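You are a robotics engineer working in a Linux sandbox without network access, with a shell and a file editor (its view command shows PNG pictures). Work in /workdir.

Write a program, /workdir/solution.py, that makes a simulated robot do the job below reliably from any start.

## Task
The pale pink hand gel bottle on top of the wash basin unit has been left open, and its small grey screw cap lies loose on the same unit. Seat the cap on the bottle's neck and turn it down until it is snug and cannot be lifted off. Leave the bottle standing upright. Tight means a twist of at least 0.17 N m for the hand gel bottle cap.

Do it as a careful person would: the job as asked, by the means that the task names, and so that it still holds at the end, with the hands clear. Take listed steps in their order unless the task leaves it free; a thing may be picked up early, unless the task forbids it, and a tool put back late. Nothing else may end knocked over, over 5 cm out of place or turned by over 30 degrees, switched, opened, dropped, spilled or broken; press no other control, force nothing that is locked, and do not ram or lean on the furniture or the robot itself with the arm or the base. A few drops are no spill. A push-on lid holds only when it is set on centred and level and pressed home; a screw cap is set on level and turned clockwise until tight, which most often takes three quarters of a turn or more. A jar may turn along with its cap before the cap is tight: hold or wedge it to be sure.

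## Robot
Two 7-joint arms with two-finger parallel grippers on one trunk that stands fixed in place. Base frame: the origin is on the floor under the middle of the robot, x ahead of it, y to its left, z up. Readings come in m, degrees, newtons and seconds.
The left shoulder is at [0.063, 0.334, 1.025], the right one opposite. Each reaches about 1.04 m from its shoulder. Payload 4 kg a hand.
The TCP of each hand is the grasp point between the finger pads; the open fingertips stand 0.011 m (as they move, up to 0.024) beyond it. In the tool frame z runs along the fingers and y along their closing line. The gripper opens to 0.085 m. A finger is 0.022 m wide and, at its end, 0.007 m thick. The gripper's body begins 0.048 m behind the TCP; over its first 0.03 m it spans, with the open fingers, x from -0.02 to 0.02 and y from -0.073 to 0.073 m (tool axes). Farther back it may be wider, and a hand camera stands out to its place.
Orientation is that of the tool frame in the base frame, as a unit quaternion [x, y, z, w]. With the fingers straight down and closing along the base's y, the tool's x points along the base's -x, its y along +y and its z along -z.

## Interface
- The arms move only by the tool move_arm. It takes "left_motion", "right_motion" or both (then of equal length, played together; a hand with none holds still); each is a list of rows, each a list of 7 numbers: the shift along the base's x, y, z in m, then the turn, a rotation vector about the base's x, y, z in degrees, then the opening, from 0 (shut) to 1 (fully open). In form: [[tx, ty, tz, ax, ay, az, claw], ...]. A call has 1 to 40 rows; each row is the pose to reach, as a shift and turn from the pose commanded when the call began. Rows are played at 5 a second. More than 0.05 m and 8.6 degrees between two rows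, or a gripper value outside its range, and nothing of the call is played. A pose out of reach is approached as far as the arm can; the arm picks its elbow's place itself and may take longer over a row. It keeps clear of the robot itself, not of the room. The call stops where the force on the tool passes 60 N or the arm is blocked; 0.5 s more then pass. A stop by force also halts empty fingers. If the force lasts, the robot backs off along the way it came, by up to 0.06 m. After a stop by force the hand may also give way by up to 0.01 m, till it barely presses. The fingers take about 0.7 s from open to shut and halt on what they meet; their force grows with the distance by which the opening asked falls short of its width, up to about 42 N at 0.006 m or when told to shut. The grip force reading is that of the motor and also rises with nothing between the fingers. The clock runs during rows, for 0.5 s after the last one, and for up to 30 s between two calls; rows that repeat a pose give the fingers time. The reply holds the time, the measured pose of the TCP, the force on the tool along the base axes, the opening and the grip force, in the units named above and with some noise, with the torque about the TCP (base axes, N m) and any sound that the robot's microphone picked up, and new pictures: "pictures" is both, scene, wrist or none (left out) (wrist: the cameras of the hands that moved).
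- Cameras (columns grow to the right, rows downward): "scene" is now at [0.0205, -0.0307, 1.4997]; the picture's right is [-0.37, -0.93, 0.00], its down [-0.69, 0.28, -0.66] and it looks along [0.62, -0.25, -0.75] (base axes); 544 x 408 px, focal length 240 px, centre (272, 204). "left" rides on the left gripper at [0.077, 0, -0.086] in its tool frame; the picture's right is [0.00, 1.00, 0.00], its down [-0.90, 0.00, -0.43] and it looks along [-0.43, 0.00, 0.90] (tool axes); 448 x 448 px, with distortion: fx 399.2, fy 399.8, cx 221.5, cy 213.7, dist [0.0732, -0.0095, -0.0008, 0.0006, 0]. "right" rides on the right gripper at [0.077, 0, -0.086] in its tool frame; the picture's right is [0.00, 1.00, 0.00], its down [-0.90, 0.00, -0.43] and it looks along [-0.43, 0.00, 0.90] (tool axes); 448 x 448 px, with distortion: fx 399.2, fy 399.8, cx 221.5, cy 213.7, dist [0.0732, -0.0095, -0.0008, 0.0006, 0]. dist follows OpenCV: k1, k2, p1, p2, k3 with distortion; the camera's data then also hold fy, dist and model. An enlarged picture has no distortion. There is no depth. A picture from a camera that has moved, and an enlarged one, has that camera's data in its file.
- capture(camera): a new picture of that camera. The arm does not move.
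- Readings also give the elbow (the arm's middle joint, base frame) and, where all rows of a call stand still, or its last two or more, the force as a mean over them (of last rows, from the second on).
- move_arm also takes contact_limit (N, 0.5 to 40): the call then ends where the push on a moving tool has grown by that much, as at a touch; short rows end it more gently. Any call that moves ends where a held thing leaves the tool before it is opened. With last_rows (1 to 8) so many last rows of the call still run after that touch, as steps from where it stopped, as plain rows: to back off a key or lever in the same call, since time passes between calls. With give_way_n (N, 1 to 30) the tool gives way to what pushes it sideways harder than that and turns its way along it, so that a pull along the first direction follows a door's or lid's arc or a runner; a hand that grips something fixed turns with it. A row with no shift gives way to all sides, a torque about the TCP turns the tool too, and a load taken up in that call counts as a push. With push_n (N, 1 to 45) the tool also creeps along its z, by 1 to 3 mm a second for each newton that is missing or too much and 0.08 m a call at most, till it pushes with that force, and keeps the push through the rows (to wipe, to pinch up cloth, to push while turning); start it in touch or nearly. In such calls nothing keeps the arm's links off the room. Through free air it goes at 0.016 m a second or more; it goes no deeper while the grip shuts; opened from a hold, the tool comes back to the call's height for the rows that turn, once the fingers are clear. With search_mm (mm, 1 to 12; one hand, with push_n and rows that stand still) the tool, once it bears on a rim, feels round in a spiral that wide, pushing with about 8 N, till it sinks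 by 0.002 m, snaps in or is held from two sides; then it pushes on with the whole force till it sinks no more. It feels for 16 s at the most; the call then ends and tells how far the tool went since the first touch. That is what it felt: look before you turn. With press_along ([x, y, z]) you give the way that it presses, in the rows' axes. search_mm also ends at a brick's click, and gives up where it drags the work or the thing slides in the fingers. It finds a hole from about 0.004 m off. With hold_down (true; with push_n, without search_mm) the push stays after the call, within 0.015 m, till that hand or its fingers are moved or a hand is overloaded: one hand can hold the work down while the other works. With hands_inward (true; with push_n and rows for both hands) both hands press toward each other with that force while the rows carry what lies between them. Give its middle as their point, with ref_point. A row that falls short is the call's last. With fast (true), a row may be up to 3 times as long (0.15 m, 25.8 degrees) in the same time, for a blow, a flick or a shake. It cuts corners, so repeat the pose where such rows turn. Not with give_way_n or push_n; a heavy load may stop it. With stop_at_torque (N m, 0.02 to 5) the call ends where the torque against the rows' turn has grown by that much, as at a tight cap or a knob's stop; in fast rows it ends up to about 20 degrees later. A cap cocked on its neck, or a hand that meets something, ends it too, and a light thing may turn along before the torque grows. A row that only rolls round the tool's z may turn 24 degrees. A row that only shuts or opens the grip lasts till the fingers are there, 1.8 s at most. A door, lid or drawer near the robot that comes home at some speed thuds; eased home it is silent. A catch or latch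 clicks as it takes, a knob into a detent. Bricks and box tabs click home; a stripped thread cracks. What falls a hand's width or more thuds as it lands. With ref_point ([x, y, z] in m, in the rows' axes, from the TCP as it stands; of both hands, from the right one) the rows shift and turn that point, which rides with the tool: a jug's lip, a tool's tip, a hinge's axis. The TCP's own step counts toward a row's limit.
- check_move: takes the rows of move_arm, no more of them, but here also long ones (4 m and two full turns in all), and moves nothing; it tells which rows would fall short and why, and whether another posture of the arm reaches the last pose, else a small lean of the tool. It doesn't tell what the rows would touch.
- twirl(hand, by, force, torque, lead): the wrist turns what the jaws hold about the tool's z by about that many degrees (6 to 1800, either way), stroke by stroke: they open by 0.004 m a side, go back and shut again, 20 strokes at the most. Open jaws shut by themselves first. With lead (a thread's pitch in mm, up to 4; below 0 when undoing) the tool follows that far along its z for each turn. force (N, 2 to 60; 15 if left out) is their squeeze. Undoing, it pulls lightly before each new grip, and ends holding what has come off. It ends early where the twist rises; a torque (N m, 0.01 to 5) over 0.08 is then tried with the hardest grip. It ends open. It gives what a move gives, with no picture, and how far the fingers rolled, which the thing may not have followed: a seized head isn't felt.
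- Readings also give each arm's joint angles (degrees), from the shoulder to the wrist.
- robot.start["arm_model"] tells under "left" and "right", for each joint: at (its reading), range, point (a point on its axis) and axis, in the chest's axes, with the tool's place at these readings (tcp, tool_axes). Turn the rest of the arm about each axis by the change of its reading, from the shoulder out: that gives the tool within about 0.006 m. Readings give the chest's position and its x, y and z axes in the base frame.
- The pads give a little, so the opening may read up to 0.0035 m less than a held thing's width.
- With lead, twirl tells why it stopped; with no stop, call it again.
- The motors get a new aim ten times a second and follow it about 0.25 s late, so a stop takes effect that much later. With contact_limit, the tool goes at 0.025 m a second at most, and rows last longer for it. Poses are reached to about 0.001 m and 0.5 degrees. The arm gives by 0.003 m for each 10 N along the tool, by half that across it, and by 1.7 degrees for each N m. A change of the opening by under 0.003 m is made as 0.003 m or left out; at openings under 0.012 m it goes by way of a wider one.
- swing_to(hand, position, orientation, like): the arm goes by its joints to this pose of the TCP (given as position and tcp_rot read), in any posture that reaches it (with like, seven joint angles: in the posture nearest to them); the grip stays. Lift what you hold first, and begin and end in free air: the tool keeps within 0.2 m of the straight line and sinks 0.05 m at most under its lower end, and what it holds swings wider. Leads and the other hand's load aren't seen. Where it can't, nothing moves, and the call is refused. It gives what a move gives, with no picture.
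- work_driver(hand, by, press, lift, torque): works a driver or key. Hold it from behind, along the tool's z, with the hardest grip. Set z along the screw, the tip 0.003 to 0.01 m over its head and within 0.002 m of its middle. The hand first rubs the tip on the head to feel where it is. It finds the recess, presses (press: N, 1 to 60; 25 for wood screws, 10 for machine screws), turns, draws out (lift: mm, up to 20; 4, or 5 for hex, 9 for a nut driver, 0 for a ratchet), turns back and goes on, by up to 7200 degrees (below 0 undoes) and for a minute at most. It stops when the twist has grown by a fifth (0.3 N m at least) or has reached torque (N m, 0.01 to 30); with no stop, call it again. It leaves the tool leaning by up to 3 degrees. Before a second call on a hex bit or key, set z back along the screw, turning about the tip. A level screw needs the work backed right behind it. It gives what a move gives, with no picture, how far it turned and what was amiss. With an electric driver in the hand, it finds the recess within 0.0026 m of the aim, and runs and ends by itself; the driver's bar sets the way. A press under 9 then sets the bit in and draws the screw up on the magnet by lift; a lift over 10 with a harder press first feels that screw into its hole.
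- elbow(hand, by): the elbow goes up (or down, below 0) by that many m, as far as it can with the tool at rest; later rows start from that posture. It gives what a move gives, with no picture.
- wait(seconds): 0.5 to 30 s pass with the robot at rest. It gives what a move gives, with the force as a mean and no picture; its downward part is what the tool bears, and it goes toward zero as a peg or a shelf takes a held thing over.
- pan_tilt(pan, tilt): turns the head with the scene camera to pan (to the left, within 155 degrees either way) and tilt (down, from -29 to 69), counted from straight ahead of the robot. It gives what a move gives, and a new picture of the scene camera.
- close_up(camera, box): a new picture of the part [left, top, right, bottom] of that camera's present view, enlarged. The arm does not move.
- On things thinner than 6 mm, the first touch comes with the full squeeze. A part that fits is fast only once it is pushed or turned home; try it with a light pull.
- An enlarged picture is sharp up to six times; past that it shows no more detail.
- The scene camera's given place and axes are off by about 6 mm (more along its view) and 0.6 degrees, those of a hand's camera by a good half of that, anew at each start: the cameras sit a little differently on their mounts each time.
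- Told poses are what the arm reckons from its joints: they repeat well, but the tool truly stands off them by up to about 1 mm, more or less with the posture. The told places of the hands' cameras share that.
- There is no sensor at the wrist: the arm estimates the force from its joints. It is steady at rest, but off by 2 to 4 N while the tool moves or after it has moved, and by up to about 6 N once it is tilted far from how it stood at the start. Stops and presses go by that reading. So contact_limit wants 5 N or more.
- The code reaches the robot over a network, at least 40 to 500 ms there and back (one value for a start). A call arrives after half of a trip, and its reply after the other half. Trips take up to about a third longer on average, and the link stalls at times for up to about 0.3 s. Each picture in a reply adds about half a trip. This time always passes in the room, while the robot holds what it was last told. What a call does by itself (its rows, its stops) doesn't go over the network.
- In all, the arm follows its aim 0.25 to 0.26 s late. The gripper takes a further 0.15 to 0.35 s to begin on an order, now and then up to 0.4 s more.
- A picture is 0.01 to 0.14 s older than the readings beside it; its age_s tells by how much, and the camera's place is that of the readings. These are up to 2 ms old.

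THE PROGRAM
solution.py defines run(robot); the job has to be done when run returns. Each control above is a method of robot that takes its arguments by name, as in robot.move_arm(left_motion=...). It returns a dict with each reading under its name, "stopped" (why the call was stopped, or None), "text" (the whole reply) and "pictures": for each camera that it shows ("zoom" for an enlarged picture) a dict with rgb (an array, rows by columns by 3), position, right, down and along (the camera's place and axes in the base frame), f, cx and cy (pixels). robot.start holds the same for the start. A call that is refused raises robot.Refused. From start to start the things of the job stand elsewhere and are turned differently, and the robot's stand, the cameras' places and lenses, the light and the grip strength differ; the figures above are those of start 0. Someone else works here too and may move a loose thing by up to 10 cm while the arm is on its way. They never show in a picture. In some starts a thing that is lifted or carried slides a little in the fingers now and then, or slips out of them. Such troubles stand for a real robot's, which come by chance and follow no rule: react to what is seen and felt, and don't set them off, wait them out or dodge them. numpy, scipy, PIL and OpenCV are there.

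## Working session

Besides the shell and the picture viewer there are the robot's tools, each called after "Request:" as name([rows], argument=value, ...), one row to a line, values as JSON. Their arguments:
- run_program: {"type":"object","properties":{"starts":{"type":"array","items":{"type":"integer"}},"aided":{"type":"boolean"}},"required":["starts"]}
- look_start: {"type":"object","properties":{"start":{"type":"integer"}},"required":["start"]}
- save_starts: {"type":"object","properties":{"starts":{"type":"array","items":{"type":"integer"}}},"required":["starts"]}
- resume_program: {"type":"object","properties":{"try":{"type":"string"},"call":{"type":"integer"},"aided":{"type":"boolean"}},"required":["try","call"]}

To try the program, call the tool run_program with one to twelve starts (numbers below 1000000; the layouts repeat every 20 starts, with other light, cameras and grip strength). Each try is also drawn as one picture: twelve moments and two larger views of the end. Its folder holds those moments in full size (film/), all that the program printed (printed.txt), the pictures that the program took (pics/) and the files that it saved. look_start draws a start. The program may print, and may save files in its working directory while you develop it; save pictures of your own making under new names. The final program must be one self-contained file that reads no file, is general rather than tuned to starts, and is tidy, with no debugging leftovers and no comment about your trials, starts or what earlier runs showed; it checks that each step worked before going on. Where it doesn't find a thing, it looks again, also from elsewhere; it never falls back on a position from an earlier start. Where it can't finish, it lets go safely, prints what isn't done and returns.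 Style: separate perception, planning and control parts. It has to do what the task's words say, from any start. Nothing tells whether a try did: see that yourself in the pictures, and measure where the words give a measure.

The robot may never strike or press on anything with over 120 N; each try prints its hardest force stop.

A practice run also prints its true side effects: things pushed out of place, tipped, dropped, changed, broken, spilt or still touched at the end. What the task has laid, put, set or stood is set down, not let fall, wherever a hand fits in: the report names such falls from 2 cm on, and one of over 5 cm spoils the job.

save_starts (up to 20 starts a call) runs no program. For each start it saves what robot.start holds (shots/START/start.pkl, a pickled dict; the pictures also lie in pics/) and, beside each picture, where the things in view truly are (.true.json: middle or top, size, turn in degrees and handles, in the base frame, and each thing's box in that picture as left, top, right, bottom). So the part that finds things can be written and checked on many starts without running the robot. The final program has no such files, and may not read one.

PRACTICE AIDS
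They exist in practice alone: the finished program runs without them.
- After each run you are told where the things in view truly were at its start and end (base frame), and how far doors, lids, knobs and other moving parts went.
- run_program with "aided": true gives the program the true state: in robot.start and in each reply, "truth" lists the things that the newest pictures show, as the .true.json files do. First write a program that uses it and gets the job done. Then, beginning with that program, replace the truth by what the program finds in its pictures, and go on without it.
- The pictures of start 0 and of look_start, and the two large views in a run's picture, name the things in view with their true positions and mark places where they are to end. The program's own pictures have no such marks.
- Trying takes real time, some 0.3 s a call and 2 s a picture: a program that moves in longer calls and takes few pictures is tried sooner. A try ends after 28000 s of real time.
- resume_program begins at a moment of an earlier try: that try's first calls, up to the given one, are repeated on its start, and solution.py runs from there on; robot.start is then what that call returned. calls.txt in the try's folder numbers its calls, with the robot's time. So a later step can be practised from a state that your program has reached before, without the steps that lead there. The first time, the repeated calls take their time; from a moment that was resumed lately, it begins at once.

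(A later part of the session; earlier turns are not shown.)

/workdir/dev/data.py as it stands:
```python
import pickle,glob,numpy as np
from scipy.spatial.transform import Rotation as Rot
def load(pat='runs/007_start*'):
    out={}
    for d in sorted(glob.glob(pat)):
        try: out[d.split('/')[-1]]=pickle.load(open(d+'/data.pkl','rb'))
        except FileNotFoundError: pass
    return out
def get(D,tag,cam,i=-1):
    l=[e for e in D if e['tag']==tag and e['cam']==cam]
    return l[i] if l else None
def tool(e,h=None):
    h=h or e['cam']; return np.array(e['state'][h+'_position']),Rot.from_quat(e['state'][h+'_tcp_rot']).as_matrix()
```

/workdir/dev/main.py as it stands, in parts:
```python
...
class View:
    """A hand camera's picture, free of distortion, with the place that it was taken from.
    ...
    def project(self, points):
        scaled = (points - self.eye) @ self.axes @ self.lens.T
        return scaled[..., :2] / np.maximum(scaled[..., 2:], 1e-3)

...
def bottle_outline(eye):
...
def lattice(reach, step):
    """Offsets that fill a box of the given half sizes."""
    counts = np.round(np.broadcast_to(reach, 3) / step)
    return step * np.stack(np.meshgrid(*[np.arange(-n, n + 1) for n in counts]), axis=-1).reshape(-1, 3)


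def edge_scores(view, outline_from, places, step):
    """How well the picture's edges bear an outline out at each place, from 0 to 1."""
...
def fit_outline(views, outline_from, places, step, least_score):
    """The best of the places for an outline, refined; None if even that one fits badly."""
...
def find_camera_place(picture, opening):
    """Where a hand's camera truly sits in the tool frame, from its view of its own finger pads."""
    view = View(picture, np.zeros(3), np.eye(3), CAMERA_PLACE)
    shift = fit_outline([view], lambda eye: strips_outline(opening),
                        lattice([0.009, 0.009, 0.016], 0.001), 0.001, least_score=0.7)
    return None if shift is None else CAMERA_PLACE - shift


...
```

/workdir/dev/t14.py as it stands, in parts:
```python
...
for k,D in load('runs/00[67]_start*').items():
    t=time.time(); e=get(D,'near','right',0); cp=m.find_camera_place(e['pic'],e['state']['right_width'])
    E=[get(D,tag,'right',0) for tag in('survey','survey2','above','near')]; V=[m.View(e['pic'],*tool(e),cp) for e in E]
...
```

Request:
run_program(starts=[1,12,17,23], aided=true)

```text
start 1: the program ran to its end; ended at 117 s after 74 calls; force stops 0; side effects: none; picture: runs/009_start1/film.png
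truly, at the start (base frame, m): hand gel bottle middle [0.669, 0.052, 0.894], turned 152.0 degrees; hand gel bottle cap middle [0.52, 0.045, 0.836], turned 180.0 degrees; hot basin tap middle [0.8, -0.175, 0.945], turned to 0.0 degrees (shut 0.0, open 150.0)
truly, at the end (base frame, m): hand gel bottle middle [0.67, 0.052, 0.895], turned 152.0 degrees; hand gel bottle cap middle [0.67, 0.052, 0.957], turned -90.0 degrees; night oil bottle cap middle [0.865, 0.041, 0.936], turned -80.0 degrees; nail brush middle [0.875, -0.049, 0.841], turned -100.0 degrees; cold basin tap middle [0.8, -0.377, 0.945], turned to 0.0 degrees (shut 0.0, open 150.0); night oil bottle middle [0.865, 0.041, 0.884], turned -80.0 degrees; basin plug middle [0.615, -0.352, 0.73], turned 180.0 degrees; yellow toothbrush button middle [0.915, -0.018, 0.95], slid to -0.0 (shut 0.0, open 0.003); toothbrush beaker middle [0.915, -0.119, 0.881], turned -90.0 degrees; toothpaste tube middle [0.931, -0.131, 0.924], turned -90.0 degrees; electric toothbrush middle [0.93, -0.024, 0.96], turned -110.0 degrees; face wash tube middle [0.925, -0.287, 0.917], turned -110.0 degrees; cleansing water bottle cap middle [0.95, 0.056, 1.007], turned -80.0 degrees; cleansing water bottle middle [0.95, 0.056, 0.92], turned -80.0 degrees
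truly, parts that move: hot basin tap turns from 0 (shut) to 150 (open) degrees: 0 at the start, 0 to 0 on the way, 0 at the end; yellow toothbrush button slides from 0 (shut) to 3 (open) mm: -0 at the start, -0 to -0 on the way, -0 at the end; cold basin tap turns from 0 (shut) to 150 (open) degrees: 0 at the start, 0 to 0 on the way, 0 at the end
Done: the cap is tight on the upright bottle.

start 12: the program ran to its end; ended at 176 s after 120 calls; force stops 0; side effects: sanitiser/cap tipped; picture: runs/009_start12/film.png
truly, at the start (base frame, m): hand gel bottle middle [0.671, 0.001, 0.894], turned -62.0 degrees; hand gel bottle cap middle [0.52, -0.005, 0.836], turned 180.0 degrees
truly, at the end (base frame, m): 
truly, parts that move: hot basin tap turns from 0 (shut) to 150 (open) degrees: 0 at the start, 0 to 0 on the way, 0 at the end; yellow toothbrush button slides from 0 (shut) to 3 (open) mm: -0 at the start, -0 to -0 on the way, -0 at the end
Setback: the bottle does not stand upright between the fingers.
Setback: the cap is nowhere to be seen standing upright.
Setback: the cap is nowhere to be seen standing upright.
Setback: the cap is nowhere to be seen standing upright.
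Not done: the cap is not known to be tight on the bottle.

start 17: the program ran to its end; ended at 125 s after 77 calls; force stops 0; side effects: none; picture: runs/009_start17/film.png
truly, at the start (base frame, m): hand gel bottle middle [0.621, 0.002, 0.894], turned -55.0 degrees; hand gel bottle cap middle [0.52, -0.005, 0.836], turned 180.0 degrees; hot basin tap middle [0.8, -0.225, 0.945], turned to 0.0 degrees (shut 0.0, open 150.0)
truly, at the end (base frame, m): hand gel bottle middle [0.622, 0.002, 0.895], turned -56.0 degrees; hand gel bottle cap middle [0.622, 0.002, 0.957], turned -89.0 degrees; hot basin tap middle [0.8, -0.225, 0.945], turned to 0.0 degrees (shut 0.0, open 150.0); night oil bottle cap middle [0.865, -0.009, 0.936], turned -80.0 degrees; nail brush middle [0.875, -0.099, 0.841], turned -100.0 degrees; night oil bottle middle [0.865, -0.009, 0.884], turned -80.0 degrees; yellow toothbrush button middle [0.915, -0.068, 0.95], slid to -0.0 (shut 0.0, open 0.003); cold basin tap middle [0.8, -0.427, 0.945], turned to 0.0 degrees (shut 0.0, open 150.0); toothbrush beaker middle [0.915, -0.169, 0.881], turned -90.0 degrees; toothpaste tube middle [0.931, -0.181, 0.924], turned -90.0 degrees; electric toothbrush middle [0.93, -0.074, 0.96], turned -110.0 degrees; basin plug middle [0.615, -0.402, 0.73], turned 180.0 degrees; face wash tube middle [0.925, -0.337, 0.917], turned -110.0 degrees; cleansing water bottle cap middle [0.95, 0.006, 1.007], turned -80.0 degrees; cleansing water bottle middle [0.95, 0.006, 0.92], turned -80.0 degrees
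truly, parts that move: hot basin tap turns from 0 (shut) to 150 (open) degrees: 0 at the start, 0 to 0 on the way, 0 at the end; washing machine start button slides from 0 (shut) to 2 (open) mm: -0 at the start, -0 to -0 on the way, -0 at the end; yellow toothbrush button slides from 0 (shut) to 3 (open) mm: -0 at the start, -0 to -0 on the way, -0 at the end; cold basin tap turns from 0 (shut) to 150 (open) degrees: 0 at the start, 0 to 0 on the way, 0 at the end
Done: the cap is tight on the upright bottle.

start 23: the program ran to its end; ended at 120 s after 74 calls; force stops 0; side effects: none; picture: runs/009_start23/film.png
truly, at the start (base frame, m): hand gel bottle middle [0.605, 0.058, 0.894], turned -172.0 degrees; hand gel bottle cap middle [0.52, 0.045, 0.836], turned 180.0 degrees; hot basin tap middle [0.8, -0.175, 0.945], turned to 0.0 degrees (shut 0.0, open 150.0)
truly, at the end (base frame, m): hand gel bottle middle [0.605, 0.057, 0.895], turned -172.0 degrees; hand gel bottle cap middle [0.605, 0.057, 0.957], turned -90.0 degrees; hot basin tap middle [0.8, -0.175, 0.945], turned to 0.0 degrees (shut 0.0, open 150.0); night oil bottle cap middle [0.865, 0.041, 0.936], turned -80.0 degrees; nail brush middle [0.875, -0.049, 0.841], turned -100.0 degrees; night oil bottle middle [0.865, 0.041, 0.884], turned -80.0 degrees; cold basin tap middle [0.8, -0.377, 0.945], turned to 0.0 degrees (shut 0.0, open 150.0); basin plug middle [0.615, -0.352, 0.73], turned 180.0 degrees; yellow toothbrush button middle [0.915, -0.018, 0.95], slid to -0.0 (shut 0.0, open 0.003); toothbrush beaker middle [0.915, -0.119, 0.881], turned -90.0 degrees; toothpaste tube middle [0.931, -0.131, 0.924], turned -90.0 degrees; electric toothbrush middle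 [0.93, -0.024, 0.96], turned -110.0 degrees; face wash tube middle [0.925, -0.287, 0.917], turned -110.0 degrees; cleansing water bottle cap middle [0.95, 0.056, 1.007], turned -80.0 degrees; cleansing water bottle middle [0.95, 0.056, 0.92], turned -80.0 degrees
truly, parts that move: hot basin tap turns from 0 (shut) to 150 (open) degrees: 0 at the start, 0 to 0 on the way, 0 at the end; yellow toothbrush button slides from 0 (shut) to 3 (open) mm: -0 at the start, -0 to -0 on the way, -0 at the end; cold basin tap turns from 0 (shut) to 150 (open) degrees: 0 at the start, 0 to 0 on the way, 0 at the end
Done: the cap is tight on the upright bottle.
```

```bash
cd /workdir && cut -c1-230 runs/009_start12/log.txt | sed -n 10,66p
```

```text
11 t23 pick_cap/survey move_ r[0.53, 0.0208, 1.0801] F[-0.3, -0.5, -0.4] T-0.06,0.09 w0.0851 j7=141 b[0.671, 0.001, 0.894]y-62t0 c[0.52, -0.005, 0.836]y180t0  
   fit find_bottle [0.6696, -0.0005, 0.8295] 0.67
13 t26 pick_cap move_ r[0.52, -0.0076, 1.0057] F[0.2, 0.0, 1.4] T0.01,0.13 w0.0452 j7=142 b[0.671, 0.001, 0.894]y-62t0 c[0.52, -0.005, 0.836]y180t0  
15 t28 pick_cap move_ r[0.5198, -0.0067, 0.9028] F[-0.8, 1.0, 1.1] T0.18,0.14 w0.0452 j7=141 b[0.671, 0.001, 0.894]y-62t0 c[0.52, -0.005, 0.836]y180t0  
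17 t29 pick_cap move_ r[0.52, -0.0058, 0.8716] F[-0.7, 0.2, 0.5] T0.18,0.15 w0.0452 j7=141 b[0.671, 0.001, 0.894]y-62t0 c[0.52, -0.005, 0.836]y180t0  
18 t32 pick_cap move_ r[0.5201, -0.0057, 0.8576] F[0.1, 0.1, 1.8] T0.05,0.15 w0.0452 j7=141 b[0.671, 0.001, 0.894]y-62t0 c[0.52, -0.005, 0.836]y180t0 stopped in row 10 (right hand): the force on the tool changed by as mu 
19 t33 pick_cap move_ r[0.5201, -0.0057, 0.86] F[0.6, 0.7, -0.5] T-0.01,0.15 w0.0452 j7=141 b[0.671, 0.001, 0.894]y-62t0 c[0.52, -0.005, 0.836]y180t0  
20 t34 pick_cap move_ r[0.5202, -0.0057, 0.86] F[0.6, 0.7, -0.2] T-0.01,0.15 w0.0304 j7=141 b[0.671, 0.001, 0.894]y-62t0 c[0.52, -0.005, 0.836]y180t0  
21 t36 pick_cap move_ r[0.5198, -0.0061, 0.8992] F[1.6, 2.0, 0.0] T0.06,0.15 w0.0304 j7=141 b[0.671, 0.001, 0.894]y-62t0 c[0.52, -0.006, 0.875]y180t0  
22 t39 pick_cap move_ r[0.5201, -0.1862, 0.9006] F[0.9, 1.0, -1.6] T0.06,0.13 w0.0304 j7=158 b[0.671, 0.001, 0.894]y-62t0 c[0.52, -0.186, 0.877]y180t0  
   fit find_bottle_again [0.6715, -0.0005, 0.8287] 0.57
24 t41 hold_bottle move_ l[0.5421, 0.0002, 0.9083] F[2.3, 2.0, -0.3] T-0.01,-0.38 w0.0851 j7=-2 b[0.671, 0.001, 0.894]y-62t0 c[0.52, -0.186, 0.876]y180t0  
   fit find_bottle_again [0.6707, 0.0006, 0.8285] 0.66
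26 t43 hold_bottle move_ l[0.6151, -0.0004, 0.909] F[2.9, 1.1, -0.9] T-0.06,-0.16 w0.0851 j7=1 b[0.671, 0.001, 0.894]y-62t0 c[0.52, -0.186, 0.876]y180t0  
   fit find_bottle_again [0.6707, -0.0, 0.8281] 0.66
28 t45 hold_bottle move_ l[0.6711, 0.0002, 0.9082] F[1.9, 1.3, -1.8] T-0.05,-0.14 w0.0851 j7=3 b[0.671, 0.001, 0.894]y-62t0 c[0.52, -0.186, 0.876]y180t0  
   fit measure_bottle [0.6695, 0.0005, 0.8287] 0.44
30 t46 hold_bottle move_ l[0.6686, 0.0003, 0.9077] F[0.9, 2.8, -0.9] T-0.05,-0.46 w0.0851 j7=3 b[0.671, 0.001, 0.894]y-62t0 c[0.52, -0.186, 0.876]y180t0  
31 t48 hold_bottle move_ l[0.6689, 0.0003, 0.9088] F[0.7, 2.6, 2.0] T-0.05,-0.47 w0.0543 j7=3 b[0.672, 0.0, 0.895]y-63t0 c[0.52, -0.186, 0.876]y180t0  
32 t49 bring_bottle_within_reach/carry_bottle move_ l[0.6685, 0.0006, 0.9098] F[1.6, 3.1, -2.5] T-0.05,-0.55 w0.0543 j7=3 b[0.672, 0.001, 0.895]y-63t0 c[0.52, -0.186, 0.876]y180t0  
33 t51 bring_bottle_within_reach/carry_bottle move_ l[0.6113, 0.0003, 0.9135] F[4.1, 2.4, 1.9] T-0.05,-0.28 w0.0543 j7=1 b[0.619, 0.001, 0.896]y-63t3 c[0.52, -0.186, 0.876]y180t0  
34 t52 bring_bottle_within_reach/carry_bottle move_ l[0.611, 0.0003, 0.9135] F[3.1, 2.4, 0.4] T-0.06,-0.34 w0.0543 j7=1 b[0.619, 0.001, 0.896]y-63t3 c[0.52, -0.186, 0.876]y180t0 stopped in row 6 (left hand): the force on the tool 
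   fit measure_bottle [0.616, 0.0004, 0.8287] 0.37
36 t55 seat_cap move_ r[0.5858, -0.1594, 1.0053] F[-0.2, -0.1, -0.5] T-0.12,-0.32 w0.0304 j7=158 b[0.619, 0.001, 0.896]y-63t3 c[0.585, -0.159, 0.985]y-180t0  
37 t58 seat_cap move_ r[0.6162, 0.0001, 1.0057] F[-0.8, -0.5, 0.5] T0.08,-0.29 w0.0304 j7=147 b[0.619, 0.001, 0.896]y-63t3 c[0.616, 0.0, 0.986]y180t0  
   fit measure_cap [0.6171, -0.0005, 0.9849] 0.77
39 t60 seat_cap move_ r[0.6148, 0.0008, 0.9932] F[0.5, 0.2, 1.1] T0.12,-0.3 w0.0304 j7=146 b[0.619, 0.001, 0.896]y-63t3 c[0.615, 0.001, 0.973]y-180t0  
   fit measure_bottle [0.6183, 0.0002, 0.8302] 0.37
   fit measure_cap [0.6147, 0.0005, 0.9725] 0.68
41 t61 seat_cap move_ r[0.6187, 0.0002, 0.993] F[-0.6, 1.3, 0.7] T-0.09,-0.31 w0.0304 j7=147 b[0.619, 0.001, 0.896]y-63t3 c[0.619, 0.0, 0.973]y180t0  
   fit measure_bottle [0.6191, 0.0001, 0.8278] 0.38
   fit measure_cap [0.6187, -0.0002, 0.9727] 0.66
43 t64 seat_cap move_ r[0.6183, 0.0004, 0.9899] F[-1.2, 0.6, 1.3] T-0.07,-0.29 w0.0304 j7=147 b[0.619, 0.001, 0.896]y-63t3 c[0.618, 0.001, 0.97]y-180t0 stopped in row 5 (right hand): the force on the tool changed by as muc 
   fit measure_bottle [0.6193, 0.0004, 0.8278] 0.39
   fit measure_cap [0.6182, -0.0001, 0.9693] 0.67
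45 t73 seat_cap move_ r[0.6159, 0.0035, 0.9802] F[-0.9, -0.7, 2.0] T0.11,-0.27 w0.0304 j7=146 b[0.619, 0.003, 0.895]y-63t3 c[0.616, 0.004, 0.96]y-180t3 stopped in row 5 (right hand): it sank and bears again, or is held fro ['the r
   fit measure_bottle [0.6185, 0.0027, 0.829] 0.34 REJECTED
47 t74 let_go/withdraw_right move_ r[0.616, 0.0034, 1.0054] F[-1.6, 0.1, -0.9] T-0.03,0.03 w0.0304 j7=146 b[0.619, 0.003, 0.895]y-63t3 c[0.616, 0.003, 0.985]y-180t3  
48 t76 let_go/withdraw_right move_ r[0.5826, -0.1594, 1.0042] F[-0.4, 1.1, 0.9] T0.03,-0.01 w0.0304 j7=157 b[0.619, 0.003, 0.895]y-63t3 c[0.582, -0.159, 0.984]y-180t2  
49 t77 let_go/release_bottle/carry_bottle move_ l[0.6114, 0.0029, 0.9161] F[1.3, 0.9, -2.2] T0.04,-0.21 w0.0543 j7=1 b[0.619, 0.003, 0.898]y-63t3 c[0.582, -0.159, 0.984]y-180t2  
50 t79 let_go/release_bottle/carry_bottle move_ l[0.6692, 0.0002, 0.9154] F[2.3, 1.2, -1.6] T0.02,-0.19 w0.0543 j7=4 b[0.676, 0.0, 0.898]y-63t3 c[0.582, -0.159, 0.984]y-180t2  
51 t82 let_go/release_bottle/carry_bottle move_ l[0.6693, 0.0006, 0.9132] F[2.5, 0.6, 0.2] T0.02,-0.07 w0.0543 j7=4 b[0.676, 0.001, 0.895]y-63t3 c[0.582, -0.159, 0.984]y-180t2 stopped in row 9 (left hand): the force on the tool ch
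52 t83 let_go/release_bottle move_ l[0.6693, 0.0006, 0.9131] F[2.5, 0.6, -0.2] T0.03,-0.07 w0.0851 j7=4 b[0.68, 0.0, 0.895]y-63t1 c[0.582, -0.159, 0.984]y-180t2  
53 t85 let_go/release_bottle/back_out move_ l[0.5465, 0.0005, 0.913] F[3.6, 2.1, 0.0] T0.07,-0.3 w0.0851 j7=-1 b[0.679, 0.0, 0.895]y-63t0 c[0.582, -0.159, 0.984]y-180t2  
54 t87 let_go/rest_left move_ l[0.3701, 0.0797, 0.961] F[3.2, -0.5, -1.3] T0.11,0.11 w0.0851 j7=-15 b[0.679, 0.0, 0.895]y-63t0 c[0.582, -0.159, 0.984]y-180t2  
55 t89 let_go/put_cap_back move_ r[0.5198, -0.0062, 1.0121] F[0.3, -1.5, -0.5] T0.11,0.15 w0.0304 j7=139 b[0.679, 0.0, 0.895]y-63t0 c[0.519, -0.006, 0.992]y-180t2  
56 t91 let_go/put_cap_back move_ r[0.5199, -0.0063, 0.8758] F[0.1, 1.0, 2.0] T0.13,0.14 w0.0304 j7=138 b[0.679, 0.0, 0.895]y-63t0 c[0.52, -0.006, 0.856]y-180t2  
57 t95 let_go/put_cap_back move_ r[0.5198, -0.0064, 0.8566] F[0.1, 0.7, 1.0] T0.2,0.17 w0.0304 j7=138 b[0.679, 0.0, 0.895]y-63t0 c[0.52, -0.006, 0.837]y-180t2 stopped in row 14 (right hand): the force on the tool changed by as mu 
58 t96 let_go/put_cap_back move_ r[0.5197, -0.0064, 0.8576] F[0.0, 0.6, 0.3] T0.1,0.16 w0.0304 j7=138 b[0.679, 0.0, 0.895]y-63t0 c[0.52, -0.006, 0.838]y-180t2  
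59 t99 let_go/put_cap_back/withdraw_right move_ r[0.5198, -0.0061, 1.0053] F[0.1, 1.4, -1.1] T-0.12,0.16 w0.0304 j7=139 b[0.679, 0.0, 0.895]y-63t0 c[0.519, -0.006, 0.985]y-180t2  
60 t101 let_go/put_cap_back/withdraw_right move_ r[0.5842, -0.1617, 1.0043] F[-0.2, 1.3, 0.7] T-0.06,0.17 w0.0304 j7=156 b[0.679, 0.0, 0.895]y-63t0 c[0.584, -0.162, 0.984]y180t2  
61 t103 pick_cap/survey move_ r[0.469, -0.0701, 1.1201] F[-1.0, -0.9, -1.2] T-0.01,0.17 w0.0847 j7=142 b[0.679, 0.0, 0.895]y-63t0 c[0.584, -0.162, 0.984]y180t2  ['heard: thud, thud']
63 t105 pick_cap/survey move_ r[0.5311, 0.0187, 1.081] F[-0.3, -1.2, -0.1] T0.04,0.01 w0.0847 j7=139 b[0.679, 0.0, 0.895]y-63t0 c[0.584, -0.162, 0.984]y180t2  
   fit find_bottle [0.6785, -0.0012, 0.8284] 0.70
65 t108 pick_cap/survey move_ r[0.5693, -0.0989, 1.0789] F[-0.6, -0.8, 1.1] T0.03,0.02 w0.0847 j7=151 b[0.679, 0.0, 0.895]y-63t0 c[0.584, -0.162, 0.984]y180t2  
67 t110 pick_cap/survey move_ r[0.5498, -0.2195, 1.0602] F[0.2, 1.2, -0.2] T-0.06,-0.07 w0.0847 j7=162 b[0.679, 0.0, 0.895]y-63t0 c[0.584, -0.162, 0.984]y180t2  
69 t112 pick_cap/survey move_ r[0.47, -0.2804, 1.0595] F[0.6, 1.3, 0.0] T0.06,0.05 w0.0847 j7=169 b[0.679, 0.0, 0.895]y-63t0 c[0.584, -0.162, 0.984]y180t2  
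```

View /workdir/runs/009_start12/film.png

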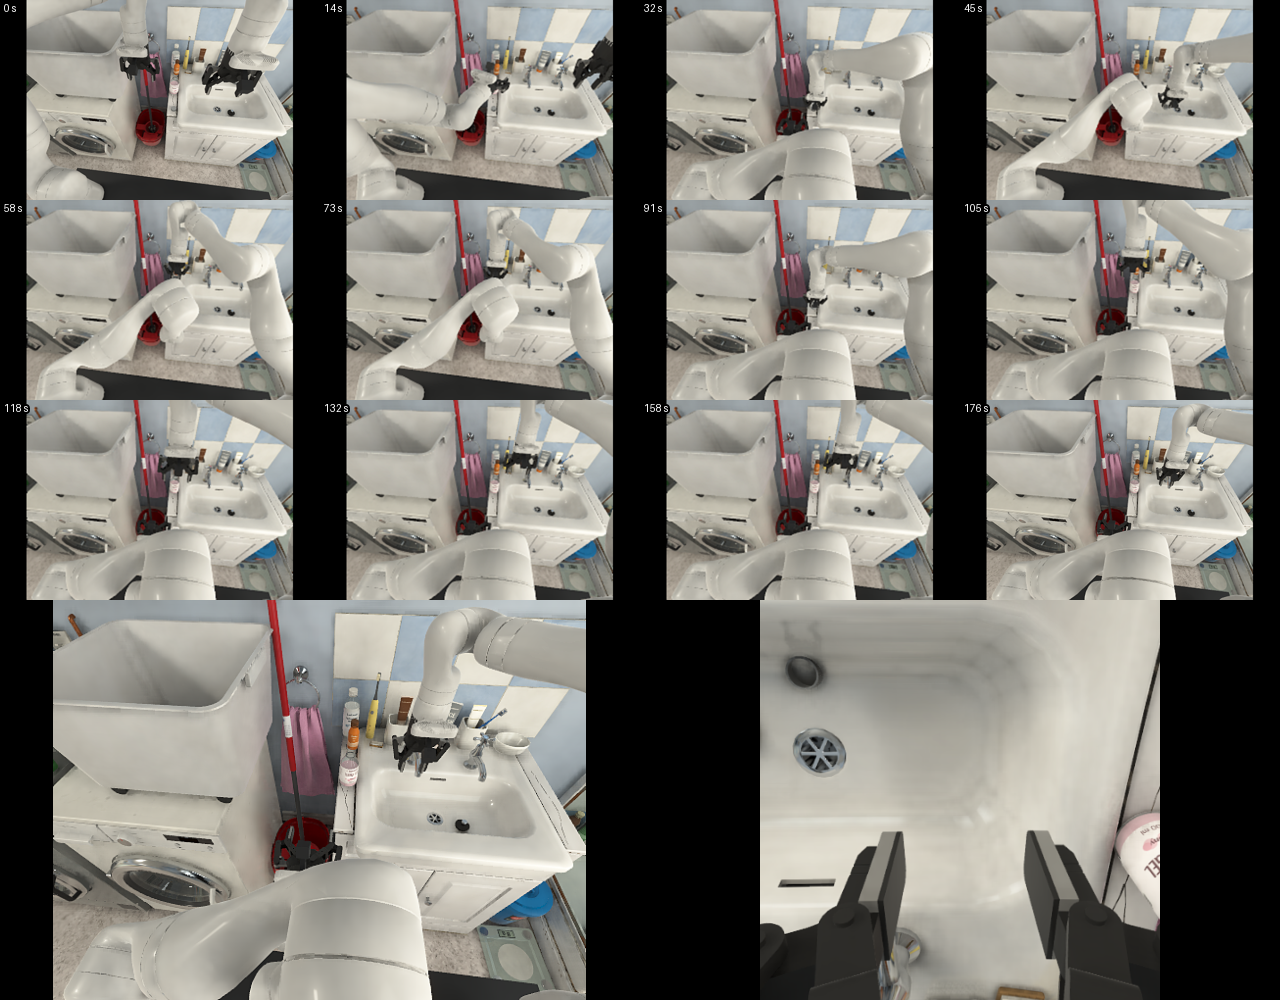

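```bash
cd /workdir && cat > dev/ov.py <<'E'
import sys; sys.path.insert(0,'dev')
from data import *; import main as m, cv2
def cams(D):
    out={}
    for e in D:
        if e['tag'].endswith('get_ready'): out[e['cam']]=m.find_camera_place(e['pic'],e['state'][e['cam']+'_width'])
    return out
def view(e,cp): return m.View(e['pic'],*tool(e),cp[e['cam']])
def und(e,v):
    return cv2.undistort(e['pic']['rgb'][:,:,::-1].copy(),v.lens,np.array(e['pic']['dist']))
def draw(im,v,outline,p,col=(0,255,0)):
    o=outline(v.eye-p)
    for q in v.project(p+o[:,:3]): cv2.circle(im,(int(round(q[0])),int(round(q[1]))),1,col,-1)
    return im
def tile(ims,cols,out):
    ims=list(ims)
    while len(ims)%cols: ims.append(np.zeros_like(ims[0]))
    cv2.imwrite(out,np.vstack([np.hstack(ims[i:i+cols]) for i in range(0,len(ims),cols)]))
E
cat > dev/t15.py <<'E'
from ov import *
ims=[]
for k,D in load('runs/009_start1[27]').items():
    cp=cams(D); E=[e for e in D if 'look_at_bottle' in e['tag']]
    for e in (E[0],E[2],E[-1]):
        v=view(e,cp); b=np.array(e['truth']['bottle']['centre']); b[2]=.828
        p=m.fit_outline([v],m.bottle_outline,b+m.lattice(.006,.001),.001,0)
        ims.append(draw(und(e,v),v,m.bottle_outline,p))
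tile(ims,3,'/tmp/a.png')
E
PYTHONPATH=dev python dev/t15.py
```

```text
Traceback (most recent call last):
  File "/workdir/dev/t15.py", line 1, in <module>
    from ov import *
  File "/workdir/dev/ov.py", line 2, in <module>
    from data import *; import main as m, cv2
                        ^^^^^^^^^^^^^^^^^^^^^
  File "/workdir/dev/main.py", line 10, in <module>
    import cv2
ModuleNotFoundError: No module named 'cv2'
```

View /tmp/a.png

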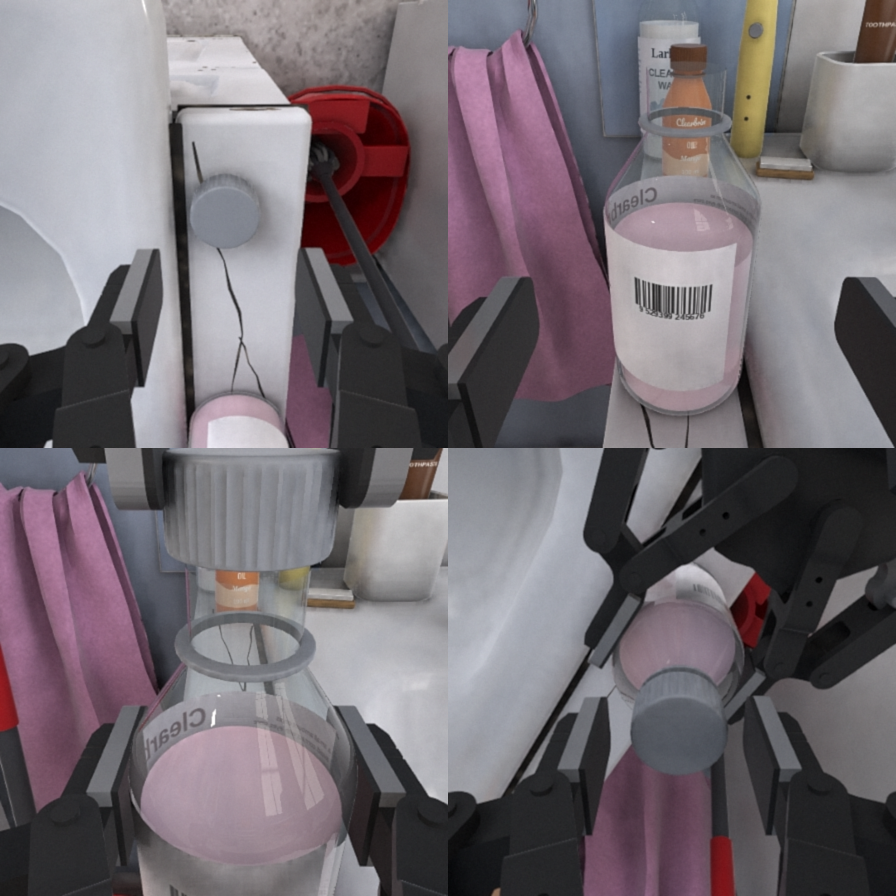

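```bash
cd /workdir && python dev/t15.py
```

```text
(no output)
```

View /tmp/a.png

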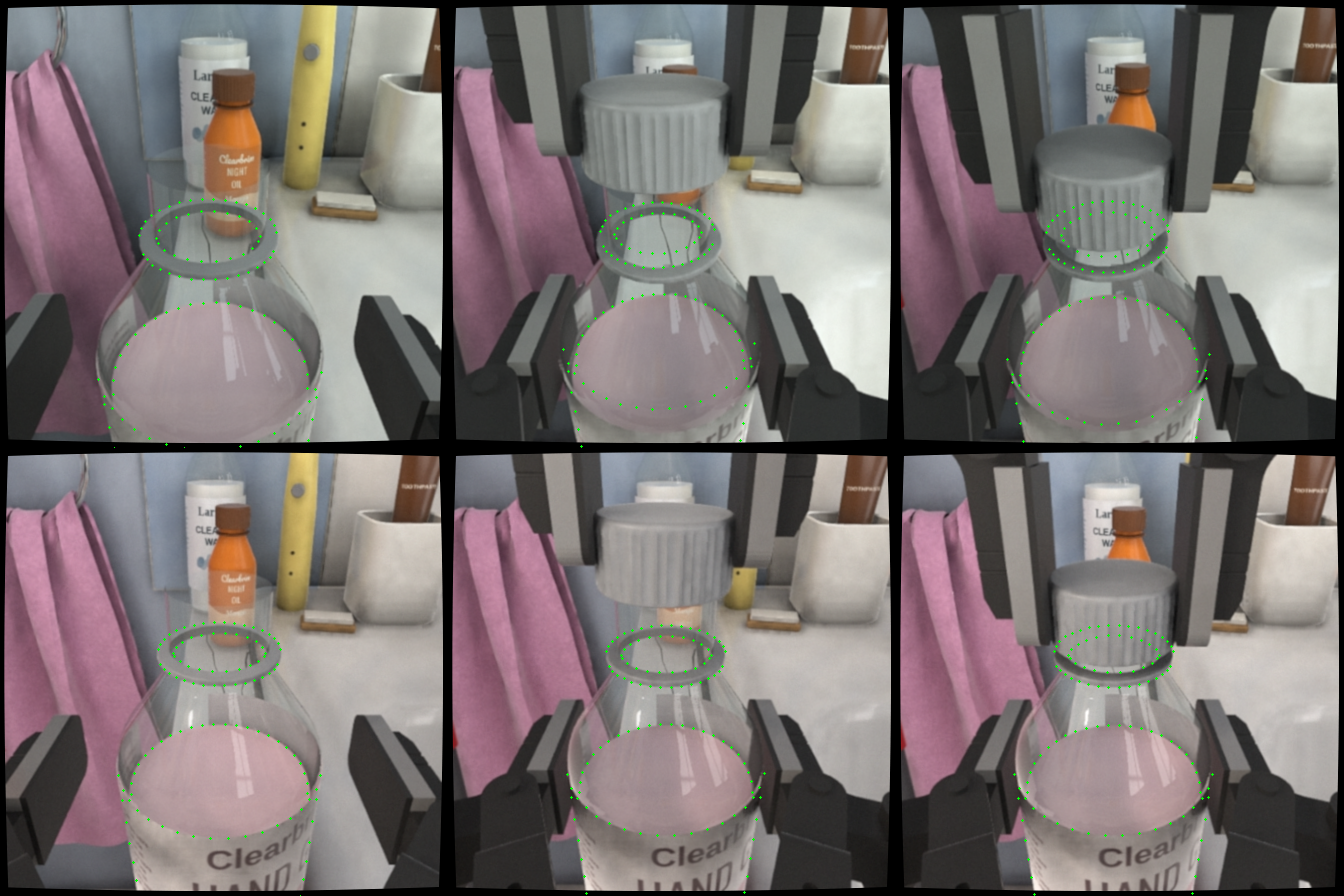

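```bash
cd /workdir && cat > dev/t16.py <<'E'
from ov import *
np.set_printoptions(suppress=True,precision=1,linewidth=250)
def top(eye): return m.bottle_outline(eye)[:96]
for k,D in load('runs/00[6789]_start*').items():
    if k[:3] in('006','007'):
        cp={}
        e=get(D,'near','right',0); cp['right']=m.find_camera_place(e['pic'],e['state']['right_width'])
        e=get(D,'hold','left',0); cp['left']=m.find_camera_place(e['pic'],e['state']['left_width'])
        if cp['left'] is None: print(k,'nocal'); continue
        E=[get(D,t,'left') for t in('around','hold','free')]
    else:
        cp=cams(D); E=[e for e in D if 'look_at_bottle' in e['tag']]; E=[E[0],E[1],E[-1]]
    out=[]
    for e in E:
        if e is None: continue
        v=view(e,cp); b=np.array(e['truth']['bottle']['centre']); b[2]=.828
        P=b+m.lattice(.012,.001); S=m.edge_scores(v,top,P,.001)
        p=m.fit_outline([v],top,P,.001,0); s=m.edge_scores(v,top,p[None],1e-4)[0]
        far=np.linalg.norm(P-p,axis=1)>0.005
        q=m.fit_outline([v],top,P[far][[S[far].argmax()]],.0002,0); f=m.edge_scores(v,top,q[None],1e-4)[0]
        out.append(f"{(p-b)*1000} {s:.2f}/{f:.2f}")
    print(k,*out,sep=' | ')
E
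python dev/t16.py
```

```text
006_start1 nocal
006_start10 | [0.2 0.8 1.2] 0.61/0.46 | [0.2 1.1 1.1] 0.54/0.46
006_start11 nocal
006_start19 nocal
006_start2 | [-0.8  0.   1.4] 0.65/0.48 | [-1.8 -1.2  1.8] 0.64/0.47
006_start3 | [0.  1.  1.8] 0.64/0.42 | [-0.4  0.9  1.8] 0.56/0.41
006_start4 nocal
006_start5 nocal
006_start6 nocal
006_start7 nocal
006_start8 nocal
006_start9 nocal
007_start12 | [-1.6 -0.2  1.6] 0.61/0.49 | [-0.9 -0.5  1.1] 0.63/0.47 | [-1.1  0.1  1.1] 0.50/0.40
007_start13 | [-0.9 -0.4  0.6] 0.63/0.45 | [ 0.1 -0.1  0.2] 0.63/0.44 | [-0.9  0.1  0.4] 0.52/0.40
007_start14 nocal
007_start15 | [-1.1 -1.1  2.1] 0.63/0.46 | [-0.5 -0.3  1. ] 0.62/0.43 | [-0.9 -0.3  0.9] 0.55/0.42
007_start16 | [-0.5 -0.6  1.4] 0.63/0.48 | [ 0.2 -0.3  0.1] 0.63/0.43 | [ 0.1 -0.4  0.1] 0.54/0.40
007_start17 | [-1.1  0.1  1.5] 0.60/0.46 | [-0.8  0.3  1. ] 0.60/0.45 | [-0.6 -0.1  1. ] 0.51/0.39
007_start18 nocal
007_start20 nocal
007_start21 | [-0.4  1.3  1.6] 0.62/0.47 | [-0.2  0.4  1.2] 0.62/0.44 | [0.1 0.5 0.9] 0.53/0.42
007_start22 | [-1.  -0.5  1.2] 0.63/0.48 | [-0.2 -0.5  1. ] 0.66/0.49 | [ 0.  -0.5  0.9] 0.55/0.41
007_start28 | [-1.  -0.5  1. ] 0.61/0.44 | [-0.4 -0.1  0.8] 0.63/0.46 | [-0.1  0.5  0.8] 0.50/0.36
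007_start39 | [-1.9 -0.1  2.1] 0.55/0.46 | [-1.4  0.   1.9] 0.59/0.45 | [-0.5  0.1  1.6] 0.52/0.43
008_start1 | [-0.8 -0.1  0.4] 0.63/0.45 | [ 0.1  0.6 -0.2] 0.65/0.45 | [0.1 0.6 0.4] 0.53/0.44
008_start12 | [-1.  -0.9  0.4] 0.58/0.46 | [ 0.1  0.4 -0.1] 0.63/0.48 | [-0.4  0.1  0.5] 0.53/0.43
008_start17 | [-0.4 -0.4  0.6] 0.58/0.46 | [-0.5  0.1  0.4] 0.57/0.46 | [-0.8  0.1  1.4] 0.52/0.41
009_start1 | [-0.9 -0.1  0.2] 0.62/0.45 | [-0.8  0.9  0. ] 0.64/0.48 | [-0.2  0.8  0.6] 0.53/0.43
009_start12 | [-1.5 -0.5  0.6] 0.56/0.47 | [ 6.3  0.2 -3.5] 0.44/0.47 | [-4.1  0.   4.1] 0.41/0.39
009_start17 | [-0.5 -0.4  0. ] 0.59/0.47 | [-0.1  0.5  0.4] 0.59/0.48 | [-0.9 -0.1  1.5] 0.51/0.43
009_start23 | [-1.4 -0.6  0.5] 0.60/0.44 | [-0.8  0.1 -0.4] 0.56/0.46 | [ 1.5 -0.6 -0.8] 0.47/0.40
```

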